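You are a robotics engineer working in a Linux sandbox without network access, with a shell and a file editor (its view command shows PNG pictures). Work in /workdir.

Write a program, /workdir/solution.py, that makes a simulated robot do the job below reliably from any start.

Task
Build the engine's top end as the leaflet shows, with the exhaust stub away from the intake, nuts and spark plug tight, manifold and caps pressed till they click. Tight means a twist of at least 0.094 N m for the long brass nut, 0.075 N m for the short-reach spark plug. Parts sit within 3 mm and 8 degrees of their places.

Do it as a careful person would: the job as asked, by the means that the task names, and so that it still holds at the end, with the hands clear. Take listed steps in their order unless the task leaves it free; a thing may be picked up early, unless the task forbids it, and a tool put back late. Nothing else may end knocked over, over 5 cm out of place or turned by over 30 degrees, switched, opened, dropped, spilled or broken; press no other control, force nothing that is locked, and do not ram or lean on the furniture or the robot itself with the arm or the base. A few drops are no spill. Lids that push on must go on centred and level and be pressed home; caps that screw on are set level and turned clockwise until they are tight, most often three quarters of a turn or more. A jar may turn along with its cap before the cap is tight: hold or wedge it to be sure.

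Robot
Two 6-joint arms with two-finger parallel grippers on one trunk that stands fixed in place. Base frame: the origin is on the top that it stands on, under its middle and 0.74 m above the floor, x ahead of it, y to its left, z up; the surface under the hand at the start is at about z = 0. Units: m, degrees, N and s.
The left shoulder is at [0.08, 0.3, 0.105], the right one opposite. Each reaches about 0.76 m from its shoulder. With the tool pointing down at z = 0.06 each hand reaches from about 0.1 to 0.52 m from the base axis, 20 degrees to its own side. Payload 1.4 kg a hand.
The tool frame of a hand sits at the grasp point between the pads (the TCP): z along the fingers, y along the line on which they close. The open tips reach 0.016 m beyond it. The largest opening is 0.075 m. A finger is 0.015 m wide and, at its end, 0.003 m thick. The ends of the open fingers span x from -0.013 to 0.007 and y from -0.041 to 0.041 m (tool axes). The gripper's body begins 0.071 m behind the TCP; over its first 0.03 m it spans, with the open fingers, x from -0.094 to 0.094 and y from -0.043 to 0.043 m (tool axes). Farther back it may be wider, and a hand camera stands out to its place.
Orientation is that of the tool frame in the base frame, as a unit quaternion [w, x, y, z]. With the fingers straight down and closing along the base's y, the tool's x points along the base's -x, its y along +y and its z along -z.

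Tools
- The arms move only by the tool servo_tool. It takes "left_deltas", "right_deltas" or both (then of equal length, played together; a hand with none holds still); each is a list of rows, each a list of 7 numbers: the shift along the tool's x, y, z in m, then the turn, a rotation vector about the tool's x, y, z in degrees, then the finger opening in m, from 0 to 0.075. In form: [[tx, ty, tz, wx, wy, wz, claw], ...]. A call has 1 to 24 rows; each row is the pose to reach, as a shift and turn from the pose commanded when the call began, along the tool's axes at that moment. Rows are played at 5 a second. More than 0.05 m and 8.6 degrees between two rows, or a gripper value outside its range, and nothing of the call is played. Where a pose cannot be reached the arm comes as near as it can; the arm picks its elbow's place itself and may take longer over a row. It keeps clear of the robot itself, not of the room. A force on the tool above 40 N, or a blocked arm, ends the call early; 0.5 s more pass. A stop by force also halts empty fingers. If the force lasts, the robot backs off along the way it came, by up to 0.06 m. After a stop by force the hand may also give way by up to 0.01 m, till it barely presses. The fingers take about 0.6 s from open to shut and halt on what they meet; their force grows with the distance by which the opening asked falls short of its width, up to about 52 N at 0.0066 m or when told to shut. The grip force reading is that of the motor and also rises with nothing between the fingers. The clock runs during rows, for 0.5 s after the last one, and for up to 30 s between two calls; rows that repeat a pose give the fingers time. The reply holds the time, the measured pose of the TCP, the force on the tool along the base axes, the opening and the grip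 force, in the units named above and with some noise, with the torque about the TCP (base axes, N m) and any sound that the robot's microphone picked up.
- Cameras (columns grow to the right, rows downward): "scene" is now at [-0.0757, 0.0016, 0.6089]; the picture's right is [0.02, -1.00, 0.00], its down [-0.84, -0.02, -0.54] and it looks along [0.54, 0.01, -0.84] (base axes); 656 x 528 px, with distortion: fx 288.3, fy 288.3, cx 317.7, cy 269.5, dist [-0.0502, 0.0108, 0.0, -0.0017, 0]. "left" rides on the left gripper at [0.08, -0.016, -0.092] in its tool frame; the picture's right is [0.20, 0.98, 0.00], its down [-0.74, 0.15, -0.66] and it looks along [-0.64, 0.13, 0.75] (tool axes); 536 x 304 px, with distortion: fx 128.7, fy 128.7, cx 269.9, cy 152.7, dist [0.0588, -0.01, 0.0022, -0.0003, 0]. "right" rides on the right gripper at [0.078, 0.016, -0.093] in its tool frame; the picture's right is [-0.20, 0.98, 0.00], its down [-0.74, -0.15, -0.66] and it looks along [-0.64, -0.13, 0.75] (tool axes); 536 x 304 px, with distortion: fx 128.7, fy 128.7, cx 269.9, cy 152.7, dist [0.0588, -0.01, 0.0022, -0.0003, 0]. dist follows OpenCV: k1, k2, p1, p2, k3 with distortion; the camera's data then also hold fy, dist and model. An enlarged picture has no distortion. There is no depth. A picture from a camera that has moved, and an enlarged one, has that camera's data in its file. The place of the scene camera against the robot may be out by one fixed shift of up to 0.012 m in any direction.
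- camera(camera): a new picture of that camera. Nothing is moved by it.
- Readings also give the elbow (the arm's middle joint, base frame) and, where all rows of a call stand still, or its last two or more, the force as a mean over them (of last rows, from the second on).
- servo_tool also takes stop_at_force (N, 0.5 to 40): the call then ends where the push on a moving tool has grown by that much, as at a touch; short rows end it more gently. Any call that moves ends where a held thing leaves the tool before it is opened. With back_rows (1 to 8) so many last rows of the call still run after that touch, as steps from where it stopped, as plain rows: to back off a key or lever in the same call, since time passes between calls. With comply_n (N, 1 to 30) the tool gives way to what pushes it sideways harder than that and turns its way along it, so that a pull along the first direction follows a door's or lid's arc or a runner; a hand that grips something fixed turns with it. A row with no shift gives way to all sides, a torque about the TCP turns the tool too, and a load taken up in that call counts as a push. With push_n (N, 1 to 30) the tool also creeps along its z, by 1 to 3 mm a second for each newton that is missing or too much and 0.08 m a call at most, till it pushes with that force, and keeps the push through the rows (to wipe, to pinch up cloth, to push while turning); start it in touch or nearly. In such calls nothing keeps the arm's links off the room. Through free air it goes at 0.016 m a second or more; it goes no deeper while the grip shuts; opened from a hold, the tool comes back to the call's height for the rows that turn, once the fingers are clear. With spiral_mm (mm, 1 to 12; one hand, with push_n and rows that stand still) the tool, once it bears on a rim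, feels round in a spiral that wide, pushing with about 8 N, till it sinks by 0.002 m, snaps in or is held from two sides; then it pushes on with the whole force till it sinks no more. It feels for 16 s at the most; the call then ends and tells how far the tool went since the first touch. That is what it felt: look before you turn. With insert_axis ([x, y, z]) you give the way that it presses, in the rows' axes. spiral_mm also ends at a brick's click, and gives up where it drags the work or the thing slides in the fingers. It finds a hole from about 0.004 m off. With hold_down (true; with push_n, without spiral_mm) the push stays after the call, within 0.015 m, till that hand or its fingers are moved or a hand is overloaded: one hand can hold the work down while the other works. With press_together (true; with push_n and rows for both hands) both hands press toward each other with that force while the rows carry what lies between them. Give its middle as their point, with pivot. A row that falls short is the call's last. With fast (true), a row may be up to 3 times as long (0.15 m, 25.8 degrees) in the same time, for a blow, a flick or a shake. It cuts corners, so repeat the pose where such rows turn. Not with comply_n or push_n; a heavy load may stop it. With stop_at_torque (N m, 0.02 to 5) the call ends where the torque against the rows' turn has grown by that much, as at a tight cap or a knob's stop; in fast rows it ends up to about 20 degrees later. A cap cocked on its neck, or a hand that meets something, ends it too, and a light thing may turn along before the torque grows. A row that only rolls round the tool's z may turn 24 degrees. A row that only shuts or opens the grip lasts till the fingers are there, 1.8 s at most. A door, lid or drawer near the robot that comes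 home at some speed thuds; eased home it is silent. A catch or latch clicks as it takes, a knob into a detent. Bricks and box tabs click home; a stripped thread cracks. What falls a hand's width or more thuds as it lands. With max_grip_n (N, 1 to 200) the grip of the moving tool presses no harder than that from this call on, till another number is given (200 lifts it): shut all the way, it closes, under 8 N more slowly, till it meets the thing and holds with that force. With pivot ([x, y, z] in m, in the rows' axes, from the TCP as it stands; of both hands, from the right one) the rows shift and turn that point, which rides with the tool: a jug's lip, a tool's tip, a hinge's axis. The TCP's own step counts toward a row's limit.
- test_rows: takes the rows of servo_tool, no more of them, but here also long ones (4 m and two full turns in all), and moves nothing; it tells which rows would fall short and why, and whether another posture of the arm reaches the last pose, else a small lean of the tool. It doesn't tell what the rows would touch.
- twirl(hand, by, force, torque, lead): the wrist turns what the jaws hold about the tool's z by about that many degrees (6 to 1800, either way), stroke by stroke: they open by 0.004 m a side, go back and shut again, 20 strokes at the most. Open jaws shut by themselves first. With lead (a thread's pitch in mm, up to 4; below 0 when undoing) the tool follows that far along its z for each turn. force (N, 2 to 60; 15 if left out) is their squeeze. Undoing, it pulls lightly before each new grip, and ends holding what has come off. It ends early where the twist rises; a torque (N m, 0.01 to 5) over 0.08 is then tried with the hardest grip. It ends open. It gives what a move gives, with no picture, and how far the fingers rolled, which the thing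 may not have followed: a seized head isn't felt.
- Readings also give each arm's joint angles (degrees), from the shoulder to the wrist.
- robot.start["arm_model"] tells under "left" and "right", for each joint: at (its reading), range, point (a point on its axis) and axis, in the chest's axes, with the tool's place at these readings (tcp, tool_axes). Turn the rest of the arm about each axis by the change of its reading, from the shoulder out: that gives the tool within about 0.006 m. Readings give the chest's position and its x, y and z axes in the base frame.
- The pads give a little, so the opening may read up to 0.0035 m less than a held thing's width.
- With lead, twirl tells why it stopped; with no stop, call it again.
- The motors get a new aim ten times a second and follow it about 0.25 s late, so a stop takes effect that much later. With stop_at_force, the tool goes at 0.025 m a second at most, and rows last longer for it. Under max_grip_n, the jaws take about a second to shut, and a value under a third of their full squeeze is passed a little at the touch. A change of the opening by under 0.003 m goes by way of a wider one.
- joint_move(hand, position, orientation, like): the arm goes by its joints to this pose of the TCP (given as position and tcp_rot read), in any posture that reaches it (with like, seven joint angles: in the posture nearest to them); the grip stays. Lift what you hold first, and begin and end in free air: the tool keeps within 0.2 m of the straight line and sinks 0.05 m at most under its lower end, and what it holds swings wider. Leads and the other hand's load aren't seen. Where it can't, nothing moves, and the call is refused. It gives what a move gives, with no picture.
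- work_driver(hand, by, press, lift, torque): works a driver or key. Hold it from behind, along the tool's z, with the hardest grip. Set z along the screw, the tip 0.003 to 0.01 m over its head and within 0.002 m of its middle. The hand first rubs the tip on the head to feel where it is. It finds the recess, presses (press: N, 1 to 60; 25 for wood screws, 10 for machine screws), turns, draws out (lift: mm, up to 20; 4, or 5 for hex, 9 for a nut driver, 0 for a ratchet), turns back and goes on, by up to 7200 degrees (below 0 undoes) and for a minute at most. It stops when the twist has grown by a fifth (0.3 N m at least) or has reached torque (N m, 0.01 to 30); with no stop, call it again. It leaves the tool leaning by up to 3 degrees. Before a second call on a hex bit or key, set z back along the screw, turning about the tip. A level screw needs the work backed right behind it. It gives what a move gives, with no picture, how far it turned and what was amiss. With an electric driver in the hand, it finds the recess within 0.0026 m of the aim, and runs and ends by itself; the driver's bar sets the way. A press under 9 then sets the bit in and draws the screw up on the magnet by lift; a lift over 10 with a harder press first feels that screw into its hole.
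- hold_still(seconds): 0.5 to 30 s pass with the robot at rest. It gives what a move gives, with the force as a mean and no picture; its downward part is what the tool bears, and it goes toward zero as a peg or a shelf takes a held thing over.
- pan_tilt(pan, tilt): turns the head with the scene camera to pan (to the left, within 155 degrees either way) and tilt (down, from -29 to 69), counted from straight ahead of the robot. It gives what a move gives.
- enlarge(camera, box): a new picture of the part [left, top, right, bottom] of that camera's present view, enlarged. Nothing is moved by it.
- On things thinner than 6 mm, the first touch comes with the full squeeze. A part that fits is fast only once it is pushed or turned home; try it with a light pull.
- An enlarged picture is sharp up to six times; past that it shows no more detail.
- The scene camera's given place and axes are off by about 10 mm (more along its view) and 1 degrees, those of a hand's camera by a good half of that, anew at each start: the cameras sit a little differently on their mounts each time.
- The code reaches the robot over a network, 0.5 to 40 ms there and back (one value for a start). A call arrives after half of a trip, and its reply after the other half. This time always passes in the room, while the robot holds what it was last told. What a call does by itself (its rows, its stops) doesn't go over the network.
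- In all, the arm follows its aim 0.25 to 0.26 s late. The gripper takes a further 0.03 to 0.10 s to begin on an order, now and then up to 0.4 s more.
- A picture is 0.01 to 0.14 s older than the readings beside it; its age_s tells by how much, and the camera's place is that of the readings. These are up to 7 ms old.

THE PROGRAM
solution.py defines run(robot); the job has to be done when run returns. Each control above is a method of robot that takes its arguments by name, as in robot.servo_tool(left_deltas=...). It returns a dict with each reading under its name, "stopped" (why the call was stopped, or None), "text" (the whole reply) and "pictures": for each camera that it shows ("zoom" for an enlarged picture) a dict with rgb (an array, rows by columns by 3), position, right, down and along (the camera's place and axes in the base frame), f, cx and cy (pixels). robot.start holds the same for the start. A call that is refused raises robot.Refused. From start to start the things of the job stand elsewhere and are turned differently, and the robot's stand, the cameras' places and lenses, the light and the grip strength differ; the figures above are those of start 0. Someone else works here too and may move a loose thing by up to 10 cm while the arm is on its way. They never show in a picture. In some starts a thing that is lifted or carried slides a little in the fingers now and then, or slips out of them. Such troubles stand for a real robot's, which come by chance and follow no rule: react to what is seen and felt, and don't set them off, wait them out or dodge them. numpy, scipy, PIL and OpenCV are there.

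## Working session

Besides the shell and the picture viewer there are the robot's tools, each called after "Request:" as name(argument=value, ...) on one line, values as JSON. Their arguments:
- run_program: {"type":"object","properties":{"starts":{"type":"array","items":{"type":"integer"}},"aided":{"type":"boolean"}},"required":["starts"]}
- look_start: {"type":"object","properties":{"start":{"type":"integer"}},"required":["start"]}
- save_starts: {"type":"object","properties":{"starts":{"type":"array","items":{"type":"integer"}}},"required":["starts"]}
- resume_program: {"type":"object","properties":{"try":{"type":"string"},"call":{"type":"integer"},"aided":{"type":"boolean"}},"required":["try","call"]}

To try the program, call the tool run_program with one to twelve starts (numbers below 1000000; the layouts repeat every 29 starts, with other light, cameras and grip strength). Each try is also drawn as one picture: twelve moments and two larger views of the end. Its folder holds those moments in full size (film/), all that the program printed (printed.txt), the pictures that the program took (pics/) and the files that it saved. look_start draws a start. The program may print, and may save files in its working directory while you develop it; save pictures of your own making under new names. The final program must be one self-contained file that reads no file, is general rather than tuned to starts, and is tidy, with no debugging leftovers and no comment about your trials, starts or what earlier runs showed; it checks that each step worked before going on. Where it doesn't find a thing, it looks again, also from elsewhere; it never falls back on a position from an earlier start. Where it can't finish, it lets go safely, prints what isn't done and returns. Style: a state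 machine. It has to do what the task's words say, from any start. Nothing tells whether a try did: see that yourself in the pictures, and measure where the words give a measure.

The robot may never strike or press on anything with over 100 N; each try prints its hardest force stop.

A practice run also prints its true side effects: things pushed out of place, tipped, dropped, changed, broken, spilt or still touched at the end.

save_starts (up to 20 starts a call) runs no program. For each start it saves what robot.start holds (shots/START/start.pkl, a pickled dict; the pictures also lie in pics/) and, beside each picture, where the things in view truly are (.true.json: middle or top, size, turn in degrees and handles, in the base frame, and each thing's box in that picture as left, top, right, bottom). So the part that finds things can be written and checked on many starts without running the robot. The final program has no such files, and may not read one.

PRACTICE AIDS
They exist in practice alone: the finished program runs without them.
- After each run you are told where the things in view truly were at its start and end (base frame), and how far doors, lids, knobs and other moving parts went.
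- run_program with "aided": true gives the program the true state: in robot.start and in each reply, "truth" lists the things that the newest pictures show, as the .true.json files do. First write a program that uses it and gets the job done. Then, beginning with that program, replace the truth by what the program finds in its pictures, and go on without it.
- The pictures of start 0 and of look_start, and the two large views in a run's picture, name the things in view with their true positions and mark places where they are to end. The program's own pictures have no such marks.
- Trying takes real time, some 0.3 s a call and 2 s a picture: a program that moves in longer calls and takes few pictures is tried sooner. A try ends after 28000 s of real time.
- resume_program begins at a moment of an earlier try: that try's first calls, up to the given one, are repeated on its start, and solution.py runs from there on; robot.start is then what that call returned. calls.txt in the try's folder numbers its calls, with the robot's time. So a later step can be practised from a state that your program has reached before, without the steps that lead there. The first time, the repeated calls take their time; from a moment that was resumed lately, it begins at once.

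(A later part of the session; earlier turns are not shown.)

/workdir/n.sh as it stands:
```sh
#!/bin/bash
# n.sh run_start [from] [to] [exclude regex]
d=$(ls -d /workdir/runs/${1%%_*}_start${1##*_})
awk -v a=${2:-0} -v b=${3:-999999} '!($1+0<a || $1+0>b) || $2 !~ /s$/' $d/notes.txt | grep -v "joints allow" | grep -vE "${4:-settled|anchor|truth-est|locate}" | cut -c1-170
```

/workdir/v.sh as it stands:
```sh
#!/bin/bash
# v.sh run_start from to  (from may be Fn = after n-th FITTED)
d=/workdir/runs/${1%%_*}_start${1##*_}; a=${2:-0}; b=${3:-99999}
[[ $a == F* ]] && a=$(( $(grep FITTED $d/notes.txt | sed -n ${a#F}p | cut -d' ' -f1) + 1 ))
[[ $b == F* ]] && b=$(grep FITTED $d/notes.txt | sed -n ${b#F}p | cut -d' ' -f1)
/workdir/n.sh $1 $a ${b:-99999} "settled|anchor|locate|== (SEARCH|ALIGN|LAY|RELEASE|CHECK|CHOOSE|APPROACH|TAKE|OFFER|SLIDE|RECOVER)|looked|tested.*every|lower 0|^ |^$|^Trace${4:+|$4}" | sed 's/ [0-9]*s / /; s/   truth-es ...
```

Request:
run_program(starts=[18,19,17,11,16], aided=true)

```text
start 18: the program ran to its end; ended at 96 s after 62 calls; force stops 0; side effects: none; picture: runs/031_start18/film.png
truly, at the start (base frame, m): hollow dowel middle [0.434, -0.299, 0.01], turned -85.0 degrees; hollow dowel middle [0.148, -0.292, 0.01], turned -168.0 degrees; green base gasket middle [0.268, 0.14, 0.018], turned -88.0 degrees; finned cylinder middle [0.456, 0.009, 0.028], turned -41.0 degrees; copper head gasket middle [0.269, 0.236, 0.018], turned -93.0 degrees; cylinder head middle [0.51, 0.335, 0.012], turned -146.0 degrees; thick head washer middle [0.331, 0.258, 0.011], turned -91.0 degrees; thick head washer middle [0.345, 0.225, 0.019], turned -91.0 degrees; thick head washer middle [0.329, 0.157, 0.011], turned -91.0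 degrees; thick head washer middle [0.331, 0.122, 0.011], turned -89.0 degrees; reed valve middle [0.459, -0.091, 0.018], turned -87.0 degrees; long brass nut middle [0.506, -0.132, 0.009], turned -21.0 degrees; long brass nut middle [0.489, -0.189, 0.009], turned -49.0 degrees; long brass nut middle [0.413, -0.123, 0.009], turned 5.0 degrees; long brass nut middle [0.446, -0.214, 0.009], turned -103.0 degrees; short-reach spark plug middle [0.268, -0.09, 0.042], turned 53.0 degrees
truly, at the end (base frame, m): hollow dowel middle [0.434, -0.299, 0.01], turned -85.0 degrees; hollow dowel middle [0.148, -0.292, 0.01], turned -168.0 degrees; green base gasket middle [0.268, 0.14, 0.018], turned -88.0 degrees; finned cylinder middle [0.456, 0.009, 0.028], turned -41.0 degrees; copper head gasket middle [0.269, 0.236, 0.018], turned -93.0 degrees; cylinder head middle [0.51, 0.335, 0.012], turned -146.0 degrees; thick head washer middle [0.331, 0.258, 0.011], turned -91.0 degrees; thick head washer middle [0.345, 0.225, 0.019], turned -91.0 degrees; thick head washer middle [0.329, 0.157, 0.011], turned -91.0 degrees; thick head washer middle [0.331, 0.122, 0.011], turned -89.0 degrees; reed valve middle [0.397, -0.087, 0.011], turned -98.0 degrees; long brass nut middle [0.506, -0.132, 0.009], turned -21.0 degrees; long brass nut middle [0.489, -0.189, 0.009], turned -49.0 degrees; long brass nut middle [0.413, -0.123, 0.009], turned 5.0 degrees; long brass nut middle [0.446, -0.214, 0.009], turned -103.0 degrees; short-reach spark plug middle [0.268, -0.09, 0.042], turned 53.0 degrees
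Not done (the part is nowhere to be seen): reed valve

start 19: the program ran to its end; ended at 279 s after 314 calls; force stops 0; side effects: te reed is still touched; picture: runs/031_start19/film.png
truly, at the start (base frame, m): hollow dowel middle [0.251, -0.176, 0.019], turned 146.0 degrees; hollow dowel middle [0.378, -0.406, 0.01], turned -143.0 degrees; green base gasket middle [0.274, 0.239, 0.018], turned -92.0 degrees; finned cylinder middle [0.444, 0.226, 0.028], turned -41.0 degrees; copper head gasket middle [0.258, 0.34, 0.018], turned -90.0 degrees; cylinder head middle [0.466, 0.34, 0.012], turned 96.0 degrees; thick head washer middle [0.332, 0.351, 0.011], turned -88.0 degrees; thick head washer middle [0.345, 0.309, 0.019], turned -90.0 degrees; thick head washer middle [0.345, 0.261, 0.019], turned -90.0 degrees; thick head washer middle [0.332, 0.223, 0.011], turned -85.0 degrees; reed valve middle [0.435, -0.151, 0.018], turned -64.0 degrees; long brass nut middle [0.458, 0.022, 0.009], turned 127.0 degrees; long brass nut middle [0.41, 0.016, 0.009], turned 54.0 degrees; long brass nut middle [0.448, -0.073, 0.009], turned -94.0 degrees; long brass nut middle [0.164, -0.127, 0.009], turned 152.0 degrees; short-reach spark plug middle [0.188, -0.078, 0.034], turned -101.0 degrees
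truly, at the end (base frame, m): hollow dowel middle [0.251, -0.176, 0.019], turned 146.0 degrees; hollow dowel middle [0.378, -0.406, 0.01], turned -143.0 degrees; green base gasket middle [0.274, 0.239, 0.018], turned -92.0 degrees; finned cylinder middle [0.444, 0.226, 0.028], turned -41.0 degrees; copper head gasket middle [0.258, 0.34, 0.018], turned -90.0 degrees; cylinder head middle [0.466, 0.34, 0.012], turned 96.0 degrees; thick head washer middle [0.332, 0.351, 0.011], turned -88.0 degrees; thick head washer middle [0.345, 0.309, 0.019], turned -90.0 degrees; thick head washer middle [0.345, 0.261, 0.019], turned -90.0 degrees; thick head washer middle [0.332, 0.223, 0.011], turned -85.0 degrees; reed valve middle [0.31, -0.026, 0.106], turned -90.0 degrees; long brass nut middle [0.458, 0.022, 0.009], turned 127.0 degrees; long brass nut middle [0.41, 0.016, 0.009], turned 54.0 degrees; long brass nut middle [0.448, -0.073, 0.009], turned -94.0 degrees; long brass nut middle [0.164, -0.127, 0.009], turned 152.0 degrees; short-reach spark plug middle [0.188, -0.078, 0.034], turned -101.0 degrees

start 17: the program ran to its end; ended at 273 s after 312 calls; force stops 0; side effects: te reed is still touched; picture: runs/031_start17/film.png
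truly, at the start (base frame, m): hollow dowel middle [0.317, -0.264, 0.019], turned -15.0 degrees; hollow dowel middle [0.453, -0.249, 0.01], turned -53.0 degrees; green base gasket middle [0.266, 0.234, 0.018], turned -92.0 degrees; finned cylinder middle [0.02, 0.122, 0.028], turned -40.0 degrees; copper head gasket middle [0.266, 0.333, 0.018], turned -96.0 degrees; cylinder head middle [0.412, 0.474, 0.012], turned 71.0 degrees; thick head washer middle [0.345, 0.357, 0.019], turned -90.0 degrees; thick head washer middle [0.345, 0.309, 0.019], turned -90.0 degrees; thick head washer middle [0.329, 0.249, 0.011], turned -94.0 degrees; thick head washer middle [0.331, 0.198, 0.011], turned -89.0 degrees; reed valve middle [0.342, -0.194, 0.027], turned -51.0 degrees; long brass nut middle [0.227, -0.099, 0.009], turned 0.0 degrees; long brass nut middle [0.365, -0.107, 0.009], turned 48.0 degrees; long brass nut middle [0.391, -0.053, 0.007], turned -97.0 degrees; long brass nut middle [0.255, -0.175, 0.018], turned -56.0 degrees; short-reach spark plug middle [0.489, -0.324, 0.034], turned -11.0 degrees
truly, at the end (base frame, m): hollow dowel middle [0.317, -0.264, 0.019], turned -15.0 degrees; hollow dowel middle [0.453, -0.249, 0.01], turned -53.0 degrees; green base gasket middle [0.266, 0.234, 0.018], turned -92.0 degrees; finned cylinder middle [0.02, 0.122, 0.028], turned -40.0 degrees; copper head gasket middle [0.266, 0.333, 0.018], turned -96.0 degrees; cylinder head middle [0.412, 0.474, 0.012], turned 71.0 degrees; thick head washer middle [0.345, 0.357, 0.019], turned -90.0 degrees; thick head washer middle [0.345, 0.309, 0.019], turned -90.0 degrees; thick head washer middle [0.329, 0.249, 0.011], turned -94.0 degrees; thick head washer middle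 [0.331, 0.198, 0.011], turned -89.0 degrees; reed valve middle [0.309, -0.027, 0.104], turned -91.0 degrees; long brass nut middle [0.227, -0.099, 0.009], turned 0.0 degrees; long brass nut middle [0.365, -0.107, 0.009], turned 48.0 degrees; long brass nut middle [0.391, -0.053, 0.007], turned -97.0 degrees; long brass nut middle [0.255, -0.175, 0.018], turned -56.0 degrees; short-reach spark plug middle [0.489, -0.324, 0.034], turned -11.0 degrees

start 11: the program ran to its end; ended at 281 s after 325 calls; force stops 0; side effects: te reed is still touched; picture: runs/031_start11/film.png
truly, at the start (base frame, m): hollow dowel middle [0.21, 0.114, 0.01], turned 129.0 degrees; hollow dowel middle [0.341, -0.27, 0.019], turned 29.0 degrees; green base gasket middle [0.257, 0.23, 0.018], turned -90.0 degrees; finned cylinder middle [0.389, 0.436, 0.028], turned 8.0 degrees; copper head gasket middle [0.284, 0.333, 0.018], turned -86.0 degrees; cylinder head middle [0.523, 0.38, 0.012], turned 65.0 degrees; thick head washer middle [0.345, 0.357, 0.019], turned -90.0 degrees; thick head washer middle [0.345, 0.309, 0.019], turned -90.0 degrees; thick head washer middle [0.332, 0.25, 0.011], turned -86.0 degrees; thick head washer middle [0.345, 0.213, 0.019], turned -90.0 degrees; reed valve middle [0.37, -0.059, 0.026], turned 36.0 degrees; long brass nut middle [0.198, 0.021, 0.009], turned -107.0 degrees; long brass nut middle [0.448, -0.25, 0.009], turned 82.0 degrees; long brass nut middle [0.162, -0.12, 0.009], turned 167.0 degrees; short-reach spark plug middle [0.423, 0.02, 0.034], turned 82.0 degrees; orange suppressor cap middle [0.427, -0.032, 0.022], turned 78.0 degrees
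truly, at the end (base frame, m): hollow dowel middle [0.21, 0.114, 0.01], turned 129.0 degrees; hollow dowel middle [0.341, -0.27, 0.019], turned 29.0 degrees; green base gasket middle [0.257, 0.23, 0.018], turned -90.0 degrees; finned cylinder middle [0.389, 0.436, 0.028], turned 8.0 degrees; copper head gasket middle [0.284, 0.333, 0.018], turned -86.0 degrees; cylinder head middle [0.523, 0.38, 0.012], turned 65.0 degrees; thick head washer middle [0.345, 0.357, 0.019], turned -90.0 degrees; thick head washer middle [0.345, 0.309, 0.019], turned -90.0 degrees; thick head washer middle [0.332, 0.25, 0.011], turned -86.0 degrees; thick head washer middle [0.345, 0.213, 0.019], turned -90.0 degrees; reed valve middle [0.311, -0.028, 0.108], turned 92.0 degrees; long brass nut middle [0.198, 0.021, 0.009], turned -107.0 degrees; long brass nut middle [0.448, -0.25, 0.009], turned 82.0 degrees; long brass nut middle [0.162, -0.12, 0.009], turned 167.0 degrees; short-reach spark plug middle [0.423, 0.02, 0.034], turned 82.0 degrees; orange suppressor cap middle [0.427, -0.032, 0.022], turned 78.0 degrees

start 16: the program ran to its end; ended at 292 s after 315 calls; force stops 0; side effects: te reed is still touched; picture: runs/031_start16/film.png
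truly, at the start (base frame, m): hollow dowel middle [0.125, -0.436, 0.01], turned 116.0 degrees; hollow dowel middle [0.475, -0.11, 0.01], turned 11.0 degrees; green base gasket middle [0.266, 0.141, 0.018], turned -88.0 degrees; finned cylinder middle [0.457, -0.015, 0.028], turned 109.0 degrees; copper head gasket middle [0.258, 0.24, 0.018], turned -90.0 degrees; cylinder head middle [0.435, 0.124, 0.012], turned -149.0 degrees; thick head washer middle [0.345, 0.257, 0.019], turned -90.0 degrees; thick head washer middle [0.332, 0.195, 0.011], turned -94.0 degrees; thick head washer middle [0.345, 0.161, 0.019], turned -90.0 degrees; thick head washer middle [0.345, 0.113, 0.019], turned -90.0 degrees; reed valve middle [0.113, -0.175, 0.018], turned -137.0 degrees; long brass nut middle [0.38, -0.177, 0.007], turned -151.0 degrees; long brass nut middle [0.187, -0.055, 0.009], turned -160.0 degrees; long brass nut middle [0.19, -0.111, 0.009], turned 20.0 degrees; long brass nut middle [0.264, -0.271, 0.018], turned -133.0 degrees; short-reach spark plug middle [0.303, 0.058, 0.012], turned 119.0 degrees
truly, at the end (base frame, m): hollow dowel middle [0.475, -0.11, 0.01], turned 11.0 degrees; green base gasket middle [0.266, 0.141, 0.018], turned -88.0 degrees; finned cylinder middle [0.457, -0.015, 0.028], turned 109.0 degrees; copper head gasket middle [0.258, 0.24, 0.018], turned -90.0 degrees; cylinder head middle [0.435, 0.124, 0.012], turned -149.0 degrees; thick head washer middle [0.345, 0.257, 0.019], turned -90.0 degrees; thick head washer middle [0.332, 0.195, 0.011], turned -94.0 degrees; thick head washer middle [0.345, 0.161, 0.019], turned -90.0 degrees; thick head washer middle [0.345, 0.113, 0.019], turned -90.0 degrees; reed valve middle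 [0.31, -0.127, 0.106], turned 88.0 degrees; long brass nut middle [0.38, -0.177, 0.007], turned -151.0 degrees; long brass nut middle [0.187, -0.055, 0.009], turned -160.0 degrees; long brass nut middle [0.19, -0.111, 0.009], turned 20.0 degrees; long brass nut middle [0.264, -0.271, 0.018], turned -133.0 degrees; short-reach spark plug middle [0.303, 0.058, 0.012], turned 119.0 degrees; orange suppressor cap middle [0.338, -0.354, 0.031], turned -147.0 degrees
```

```bash
cd /workdir && for S in S0 S1 S2; do echo $S; for s in 19 17 11 16; do grep "EXP $S" runs/031_start$s/notes.txt | python3 -c "
import sys,re
o=[]
for l in sys.stdin:
    t=re.findall(r'\(([^)]*)\)',l); v=re.findall(r'\[([^]]*)\]',l)
    t=[[float(x) for x in a.split(',')] for a in t]
    o.append('t%d>%d z%.0f>%.0f(%d)'%(t[0][0],t[1][0],float(v[0].split()[2]),float(v[1].split()[2]),t[2][1]))
print(' | '.join(o))"; done; done; ./v.sh 031_18 40 62 | tail -14
```

```text
S0
t1>0 z14>4(4) | t1>0 z12>3(3) | t1>1 z15>3(4) | t1>1 z15>5(6) | t1>0 z12>3(4) | t1>1 z15>5(6) | t1>1 z15>3(4)
t1>1 z11>2(3) | t0>0 z15>4(6) | t0>1 z10>3(3) | t0>0 z14>4(6) | t0>1 z9>3(4) | t0>0 z14>2(3) | t1>1 z15>2(3)
t1>1 z14>2(3) | t1>1 z12>-0(1) | t2>2 z15>1(2) | t1>2 z12>1(1) | t2>2 z15>3(4) | t1>3 z9>4(4) | t0>1 z14>0(1)
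t0>1 z12>2(4) | t0>1 z10>2(3) | t1>1 z14>2(4) | t0>1 z10>1(3) | t0>0 z14>2(4) | t0>0 z13>3(5) | t0>1 z12>4(5)
S1
t1>1 z14>2(3) | t1>1 z12>1(1) | t1>1 z16>16(17) | t1>1 z11>2(2) | t1>1 z13>4(4) | t1>1 z19>18(19) | t1>1 z13>3(4)
t0>0 z14>4(4) | t1>0 z14>3(3) | t1>0 z17>17(18) | t0>0 z14>5(6) | t0>0 z14>5(6) | t1>1 z15>4(5) | t0>0 z14>5(7)
t1>1 z13>1(1) | t1>1 z13>3(3) | t1>2 z11>0(1) | t1>2 z11>0(1) | t1>2 z14>1(1) | t2>2 z14>4(5) | t2>2 z13>1(1)
t0>0 z13>4(5) | t0>0 z12>4(6) | t0>0 z12>2(4) | t1>1 z15>6(8) | t0>0 z14>5(6) | t0>1 z14>4(6) | t0>0 z14>4(6)
S2
t1>1 z7>1(1) | t1>1 z7>-0(1) | t1>1 z7>0(1) | t1>1 z8>1(2) | t1>1 z8>0(1) | t1>1 z8>0(1) | t1>1 z8>-0(1)
t0>1 z8>2(2) | t0>1 z8>1(2) | t0>1 z8>1(2) | t0>1 z8>0(1) | t0>0 z7>1(2) | t0>1 z9>2(4) | t0>1 z9>2(3)
t1>1 z14>6(6) | t1>0 z15>4(4) | t1>0 z16>15(16) | t1>1 z14>6(6) | t1>1 z14>4(4) | t2>1 z13>5(5) | t2>1 z15>6(6)
t0>1 z9>-0(1) | t1>0 z8>2(3) | t0>0 z10>2(3) | t1>1 z7>1(3) | t1>0 z11>4(6) | t0>0 z9>2(4) | t0>0 z9>1(2)
42 plan 1.54 right -20 spare 14 shallow 0 slide 0 lift -25.9 bite 5.0 tips 29.6 False [149.6 -46.1 17.5] None
44 refind reed valve 0.23 [30.7 -8.58 0.27] z -0.05 tilt 178.41 unrest 0.16
44   T [-93.6 12.9 -6.55] z [-12.0 35.0] tilt 54 yaw -98.00
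46 refind reed valve 0.24 [33.3 1.74 0.85] z 0.64 tilt 179.04 unrest 0.80
46   T [-96.3 2.56 -7.12] z [-12.0 35.0] tilt 54 yaw -98.00
46 SETBACK the part isn't where it was seen
47 == SURVEY reed valve
60 == FINISH reed valve
```

```bash
cd /workdir && ls && cat dev/full.py && cat build.py && wc -l src/*
```

```text
build.py
dev
ed.py
kin0.py
lt.py
marks
mk.py
mont.py
mp.py
n.sh
pics
runs
shots
sm.sh
solution.py
src
src_017
src_020
src_024
src_030
start0
tmp
v.sh
def run(robot):
    b = Builder(robot); DEV.limit = 3900
    try:
        b.work(State.WAKE)
    except Exception: note(traceback.format_exc()); print(traceback.format_exc()[-200:])
"""python3 build.py [cfg.py]  -> dev solution.py ;  python3 build.py final -> clean solution.py"""
import glob, sys
body = ''.join(open(f).read() for f in sorted(glob.glob('/workdir/src/*.py')))
if sys.argv[1:2] == ['final']:
    text = ''.join(l for l in body.splitlines(True) if not l.rstrip().endswith('#D'))
else:
    text = open('/workdir/dev/header.py').read() + body + ''.join('\n' + open(f).read() for f in sys.argv[1:])
compile(text, 'solution.py', 'exec')
open('/workdir/solution.py', 'w').write(text)
print(len(text.splitlines()), 'lines')
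   216 src/a_geometry.py
   248 src/b_shapes.py
   196 src/c_vision.py
   177 src/d_kinematics.py
   149 src/e_world.py
   243 src/f_seeing.py
   266 src/g_robot.py
   383 src/h_planning.py
   153 src/i_surveying.py
   212 src/j_handling.py
   428 src/k_builder.py
  2671 total
```

```bash
cd /workdir && cat src/k_builder.py
```

```text
# ---------------------------------------------------------------- the state machine

class State(enum.Enum):
    WAKE = "wake"
    SURVEY = "survey"
    SEARCH = "search"
    PEER = "peer"
    CHOOSE = "choose"
    APPROACH = "approach"
    DRAG = "drag"
    TAKE = "take"
    SET_DOWN = "set_down"
    OFFER = "offer"
    ALIGN = "align"
    ENTER = "enter"
    SLIDE = "slide"
    SCREW = "screw"
    TIGHTEN = "tighten"
    PRESS = "press"
    RELEASE = "release"
    CHECK = "check"
    REGRIP = "regrip"
    RECOVER = "recover"
    FINISH = "finish"
    DONE = "done"


class Builder:
    """Each state is the method of that name. It does one thing and returns the state to go on with."""

    PATIENCE = 14

    def __init__(self, robot):
        self.world = World()
        self.rig = Rig(robot, self.world)
        self.todo = list(STEPS)
        self.arm = self.part = self.grasp = self.stage = self.fitter = None
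        self.calibrated = self.guided = self.fast = False
        self.failed, self.setbacks, self.offers, self.drags = [], [], 0, 0

    @property
    def step(self):
        return self.todo[0]

    def work(self, state):
        while state is not State.DONE:
            snapshot(self, state)  #D
            try:
                state = getattr(self, state.value)()
            except Setback as setback:
                note("SETBACK", setback)  #D
                self.setbacks.append(str(setback))
                state = State.RECOVER
            if len(self.setbacks) >= self.PATIENCE and state is not State.DONE:
                state = State.FINISH

    # -- finding

    def wake(self):
        rig = self.rig
        for arm in rig.arms:
            arm.play(arm.rows([READY], 45))
            find_mount(arm)
            arm.play(arm.rows([PARKED], 45))
        rig.call("pan_tilt", pan=0, tilt=64)
        rig.lenses["scene"] = View(rig.call("camera", camera="scene")["pictures"]["scene"])
        find_bench(rig)
        find_leaflet(rig)
        return State.SURVEY

    def survey(self):
        world, rig = self.world, self.rig
        rig.park()
        views = scene_tiles(rig)
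        for view in views:
            anchor(world, view, rig.head_pose)
        for view in views:
            view.T = rig.head_pose()
        for kind in KINDS:
            discover(world, views, kind, open_ground(world))
        world.unseen = table_spots(world)
        for view in views:
            world.unseen = world.unseen[~in_sight(view, world.unseen, world.bodies())]
        if not self.calibrated:
            for arm in rig.arms:
                find_arm(arm)
            self.calibrated = True
        return State.SEARCH

    def search(self):
        """Looks with a hand's camera at parts that showed faintly and, while one is missing, where no picture has."""
        world, doubts = self.world, self.world.doubts
        blind = world.unseen[:0] if world.complete else world.unseen
        if not doubts and not len(blind):
            return State.CHOOSE
        views, seen = look_out(self.rig, np.array([*(part.middle for part in doubts), *blind]))
        world.unseen = np.delete(world.unseen, np.flatnonzero(seen[len(doubts):]), 0)
        note("looked", len(views), len(world.unseen))  #D
        for part in itertools.compress(doubts, seen):
            part.score = CLEAR
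            if views:
                confirm(world, max(views, key=lambda view: view.inside(part.middle)), part)
        for kind in KINDS:
            discover(world, views, kind, open_ground(world))
        return State.SEARCH

    def peer(self):
        """Looks from close by at a part that seems to be beyond gripping."""
        world, part = self.world, self.part
        world.parts.remove(part)
        if part.eye[2] < 400:
            world.mirages.append(part)
        discover(world, look_out(self.rig, part.middle[None])[0], part.kind, open_ground(world))
        return State.SEARCH

    # -- fetching

    def plan(self, parts, arms):
        """Chooses the part that is easiest to fit, and the way. Gives the cost."""
        plans = [(Planner(self.world, arms, self.step, part, self.failed).plan(part.T), part) for part in parts]
        (cost, grasp, stage), self.part = min(plans, key=lambda each: (each[0].cost, -each[1].eye[2]))
        if grasp:
            self.arm, self.grasp, self.stage = grasp.arm, grasp, stage
            note("plan", cost, self.arm.hand, grasp.lean, grasp.why, grasp.grounded, self.part.middle, stage and tilt_of(stage.T))  #D
        return cost

    def choose(self):
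        if not self.todo:
            return State.FINISH
        parts = self.world.loose(self.step.kind)
        if not parts:
            self.setbacks += ["the part is nowhere to be seen"] * (self.PATIENCE // 2)
            self.world.unseen, self.world.mirages = table_spots(self.world), []
            return State.SEARCH
        cost = self.plan(parts, self.rig.arms)
        if cost > 55 and self.part.eye[2] < 400 and self.drags < 3 and dragging(self.world, self.rig.arms, self.part):
            return State.DRAG
        if cost == math.inf:
            self.setbacks.append("there is no way to grip the part")
            return State.PEER
        return State.APPROACH

    def approach(self):
        arm, part = self.arm, self.part
        self.failed += [(arm, self.grasp.tool)] * 2
        arm.other.make_way(part.middle)
        arm.travel(arm.told(self.grasp.over(HOVER)), claw=self.grasp.opening)
        self.sight()
        del self.failed[-2:]
        if self.drags < 3 and hemmed_in(self.world, part) and dragging(self.world, [arm], part):
            return State.DRAG
        return State.TAKE if self.plan([part], [arm]) < math.inf else State.CHOOSE

    def sight(self):
        """Finds the part with the hand's camera, at once or from a little higher, or else forgets it."""
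        arm, part = self.arm, self.part
        for higher in (raised(arm, arm.aim, 12), None):
            view = arm.look(part.middle, min(380.0, 1.2 * zoom_for(part.kind)))
            anchor(self.world, view, arm.camera_pose)
            confirm(self.world, view, part)
            if not part.suspect:
                return
            if higher is not None:
                arm.play(arm.rows([higher], 5) + [higher] * 4)
        self.world.parts.remove(part)
        self.world.mirages.append(part)
        raise Setback("the part isn't where it was seen")

    def drag(self):
        """Draws or pushes a part away from what it lies against, so that the fingers get round it."""
        part = self.part
        self.drags += 1
        arm, tool, step = dragging(self.world, self.rig.arms, part)
        self.arm, middle, above = arm, part.middle, part.skin[:, 2].max() - apply(tool, TOE)[:, 2].min() + HOVER
        arm.other.make_way(middle)
        arm.travel(arm.told(shift(z=above) @ tool), claw=0)
        self.sight()
        tool = shift(*(part.middle - middle)[:2]) @ tool
        arm.settle(shift(z=above - 8) @ tool, 1.0, 3.0, 3)
        arm.move(shift(z=-2) @ tool, 5)
        arm.play([arm.bearing(shift(*share * step) @ tool, 3) for share in np.linspace(0, 1.25, round(norm(step) / 2.4))])
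        note("dragged", gap(tool, arm.tool), step)  #D
        part.T, part.eye = shift(*gap(tool, arm.tool)[:2]) @ part.T, self.rig.head_pose()[:3, 3]
        arm.move(shift(*step[:2], above) @ tool, 10)
        return State.CHOOSE

    def take(self):
        arm, grasp, part = self.arm, self.grasp, self.part
        if not grasp.at_hand:
            self.failed.append((arm, arm.tool))
            self.offers += 1
            if self.offers % 4:
                return State.APPROACH
            arm.travel(arm.told(grasp.over(HOVER)))
        self.failed.append((arm, grasp.tool))
        arm.claw, self.offers = grasp.opening, 0
        arm.settle(grasp.over(4), 1.0, 3.0, 3)
        if grasp.grounded:
            arm.move(shift(z=-1.5) @ grasp.tool, 8)
            arm.play([arm.bearing(grasp.tool, 5 if part.kind.height < 4 else 2)])
        else:
            arm.settle(grasp.tool, 1.2, 1.5, 2, 10)
        if gap(grasp.tool, arm.tool)[2] > 4 and grasp.snug:
            arm.play([arm.told(shift(*aside) @ grasp.tool) for aside in (*coil(2.5, 14), (0, 0))])
        if gap(grasp.tool, arm.tool)[2] > 4:
            raise Setback("a finger landed on something")
        arm.jaws(0, max_grip_n=part.kind.squeeze)
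        nominal = inv(grasp_pose(grasp.hold, grasp.azimuth, grasp.lean))
        note("closed", arm.opening, gap(grasp.tool, arm.tool))  #D
        if part.kind is WASHER and 1 < arm.opening < 5:
            self.lay_flat()
        if not self.gripping:
            raise Setback("the fingers missed the part")
        self.world.parts.remove(part)
        arm.held, arm.grip = part, nudged(nominal, gap(nominal, inv(arm.tool) @ grasp.T) * (1, 0, 1, 0, 1, 0))
        if arm.move(shift(z=16) @ grasp.tool, 8)[2] > 12.5:
            arm.move(grasp.tool)
            self.let_go(grasp.opening)
            self.setbacks += ["the part is stuck fast"] * (self.PATIENCE // 3)
            raise Setback("what the fingers hold doesn't come up")
        arm.move(grasp.over(HOVER), 12)
        return State.SET_DOWN if self.stage else State.OFFER

    def lay_flat(self):
        """Tips over a washer that has reared up between the fingers."""
        arm, tool = self.arm, self.grasp.tool
        steps = (0, 0), (0, 4), (0, 9), (0, 9), (4, 10), (8, 12), (10, 18)
        arm.claw = 8
        arm.play([arm.told(shift(*aside * tool[:2, 1], up) @ tool) for aside, up in steps])

    @property
    def gripping(self):
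        kind = self.part.kind
        return any(hold.width - 4.5 < self.arm.opening < hold.width * (1.18 if kind.period == 60 else 1.02) + 0.5
                   for hold in ([self.grasp.hold] if self.step.thread else kind.holds))

    def set_down(self):
        """Puts the part on the table, to be taken again in a better way."""
        arm, part = self.arm, self.part
        stage = self.stage or Planner(self.world, [arm], self.step, part, []).rest(self.grasp)
        held, kind = stage.tool @ arm.grip, part.kind
        tool = shift(*(stage.T - held)[:2, 3], kind.underside(stage.T) - kind.underside(held)) @ stage.tool
        arm.other.make_way(stage.T[:3, 3])
        arm.travel(arm.told(stage.over(HOVER)))
        anchor(self.world, arm.look(stage.T[:3, 3], 220), arm.camera_pose)
        arm.settle(shift(z=gap(stage.tool, stage.over(HOVER))[2]) @ tool, 1.0, 3.0, 3)
        arm.move(shift(z=-2) @ tool, 5)
        part.T, part.eye = arm.tool @ arm.grip, arm.camera_pose()[:3, 3]
        self.let_go(stage.opening)
        arm.move(stage.over(HOVER), 10)
        return State.CHOOSE

    def let_go(self, opening):
        arm = self.arm
        arm.held = self.stage = None
        self.world.parts.append(self.part)
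        arm.play([arm.q] * 4, [arm.opening - 1, arm.opening + 3.5, opening, opening], max_grip_n=200)
        if arm.opening > opening + 1.5:
            arm.jaws(arm.opening + 6)

    # -- fitting

    def place(self):
        placing = Placing(self.arm, self.step, self.arm.grip, max(self.grasp.width, self.arm.opening), self.world.solids())
        note("placing", placing.cost, yaw_of(placing.seat), placing.release, placing.swing)  #D
        self.fitter = Fitter(self.arm, self.step, placing)
        return placing.cost < math.inf

    def offer(self):
        arm = self.arm
        self.offers += 1
        if self.offers > 8 or not self.place():
            self.setbacks.append("the part can't be fitted as it is held")
            return State.SET_DOWN
        if norm(gap(arm.tool, self.fitter.hover)) > 12:
            arm.travel(arm.told(self.fitter.hover))
            anchor(self.world, arm.look(self.step.seat[:3, 3] * (1, 1, 0.7), 220), arm.camera_pose)
        if not self.gripping:
            raise Setback("the part has slipped")
        inspect(arm)
        return State.ALIGN if self.place() and norm(gap(arm.tool, self.fitter.hover)) < 20 else State.OFFER

    def align(self):
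        self.arm.settle(self.fitter.tool(self.step.entry + 3), 0.7, 1.5, 3)
        self.rig.heard.clear()
        self.fast = False
        return State.ENTER

    def onward(self, state):
        """That state if the part is on its guide; else the part is lifted to be offered again."""
        if self.guided:
            return state
        self.arm.move(self.fitter.hover, 10)
        return State.OFFER

    def enter(self):
        fitter, thread = self.fitter, self.step.thread
        self.guided = fitter.enter(min(3.2 + 0.6 * self.offers, 5.5))
        self.guided = self.guided and (not thread or fitter.engage())
        return self.onward(State.SCREW if thread else State.SLIDE)

    def slide(self):
        release = self.fitter.placing.release
        height = self.fitter.lower(release - (0.5 if release else 4), 1.1 * release + 1.5)
        self.guided = self.fast = height < max(self.step.safe, 1.1 * release + 2)
        return self.onward(State.RELEASE)

    def screw(self):
        if not self.fitter.firm:
            return State.RELEASE
        self.fitter.run_down(min(self.fitter.offset[2] + 1.5, self.step.thread.depth))
        return State.TIGHTEN

    def tighten(self):
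        self.fast = any(self.fitter.tighten() for _ in range(6))
        return State.RELEASE

    def press(self):
        fitter = self.fitter
        self.fast = False
        self.fast = fitter.press(gap(fitter.seat, self.part.T)[2])
        self.arm.claw = fitter.placing.opening
        self.arm.move(fitter.hover, 10)
        return State.CHECK

    def release(self):
        arm, fitter = self.arm, self.fitter
        self.part.T = arm.tool @ arm.grip
        note("released", fitter.offset)  #D
        self.let_go(fitter.placing.opening)
        arm.move(fitter.hover, 15)
        return State.CHECK

    def check(self):
        world, arm, part, step, seat = self.world, self.arm, self.part, self.step, self.fitter.seat
        part.T = seat
        spot, reach = part.middle + (0, 0, step.entry / 2), part.kind.radius + step.entry / 2
        least = TRACE if part.kind is DOWEL else 0.45
        views = self.rig.onlookers(arm, spot, reach) + [arm.look(part.middle, zoom_for(part.kind))]
        anchor(world, views[-1], arm.camera_pose)
        score, height = height_on_guide(world, views, part, seat, step.entry)
        if score < least:
            arm.watch()
            views = self.rig.onlookers(arm, spot, reach) + [arm.look(spot, 38000 / reach)]
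            score, height = height_on_guide(world, views, part, seat, step.entry)
        if score < least:
            world.parts.remove(part)
            self.guided = False
            raise Setback("the part isn't on the engine")
        part.T = shift(z=height) @ seat
        if height > step.slide[1] + 2.5 or not self.fast:
            self.setbacks.append("the part isn't home")
            return State.REGRIP
        if step.clicks and not self.fitter.clicked:
            return State.PRESS
        note("FITTED", part.kind.name)  #D
        part.T, part.fitted, self.guided = seat, True, False
        self.todo.pop(0)
        self.failed, self.setbacks, self.offers, self.drags = [], [], 0, 0
        return State.CHOOSE

    def regrip(self):
        """Takes hold of a part that is on its guide but not home."""
        arm, part, height = self.arm, self.part, gap(self.step.seat, self.part.T)[2]
        placing, arm.grip = second_grip(arm, self.step, height, self.world.solids(but=part))
        if placing.cost == math.inf:
            raise Setback("there is no room to take hold of the part again")
        self.fitter = fitter = Fitter(arm, self.step, placing)
        note("regrip", placing.cost, 180 - tilt_of(arm.grip), placing.release, placing.swing)  #D
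        if norm(gap(arm.tool, fitter.hover)) > 12:
            arm.travel(arm.told(fitter.hover), claw=placing.opening)
            anchor(self.world, arm.look(part.middle, 220), arm.camera_pose)
        arm.claw = placing.opening
        arm.settle(fitter.hover, 1.0, 3.0, 2)
        arm.settle(fitter.tool(max(height, placing.release)), 1.5, 2.0, 2, 10)
        arm.jaws(0, max_grip_n=part.kind.squeeze)
        if not self.gripping:
            raise Setback("the fingers missed the part")
        self.world.parts.remove(part)
        arm.held = part
        if self.step.clicks:
            self.guided = False
            return self.onward(State.OFFER)
        return State.ENTER if height > self.step.entry - 3.5 else State.SCREW if self.step.thread else State.SLIDE

    # -- when something has gone wrong

    def recover(self):
        arm = self.arm
        if self.world.leaflet is None:
            return State.WAKE
        if arm and arm.held and self.guided:
            return State.RELEASE
        if arm and arm.held and "left the tool" in self.setbacks[-1]:
            arm.jaws(0)
        if arm and arm.held and arm.opening < 3:
            arm.held = None
        if arm and room(arm, arm.q, self.world.solids(), arm.opening, arm.carried) < 8:
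            if not arm.held:
                arm.claw = max(arm.opening + 6, self.grasp.opening if self.grasp else 0)
            higher = raised(arm, arm.q, 30)
            arm.play(arm.rows([arm.q, arm.q if higher is None else higher], 10))
        if arm and arm.other.watching and "reach" in self.setbacks[-1]:
            arm.other.park()
        if arm and arm.held:
            return State.SET_DOWN if self.stage or not self.gripping or self.offers > 2 else State.OFFER
        if self.guided:
            return State.CHECK
        return State.CHOOSE if self.world.complete and self.calibrated else State.SURVEY

    def finish(self):
        """Lets go, clears the hands and tells what isn't done."""
        endings = [self.recover] if self.setbacks else []
        endings += [lambda: self.arm and self.arm.held and (self.release if self.guided else self.set_down)()]
        for ending in endings + [arm.park for arm in self.rig.arms if self.world.leaflet is not None]:
            try:
                ending()
            except Setback as setback:
                print("While stopping:", setback)
        if self.todo:
            print(f"Not done ({self.setbacks[-1]}):", ", ".join(step.kind.name for step in self.todo))
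        return State.DONE


def run(robot):
    Builder(robot).work(State.WAKE)
```

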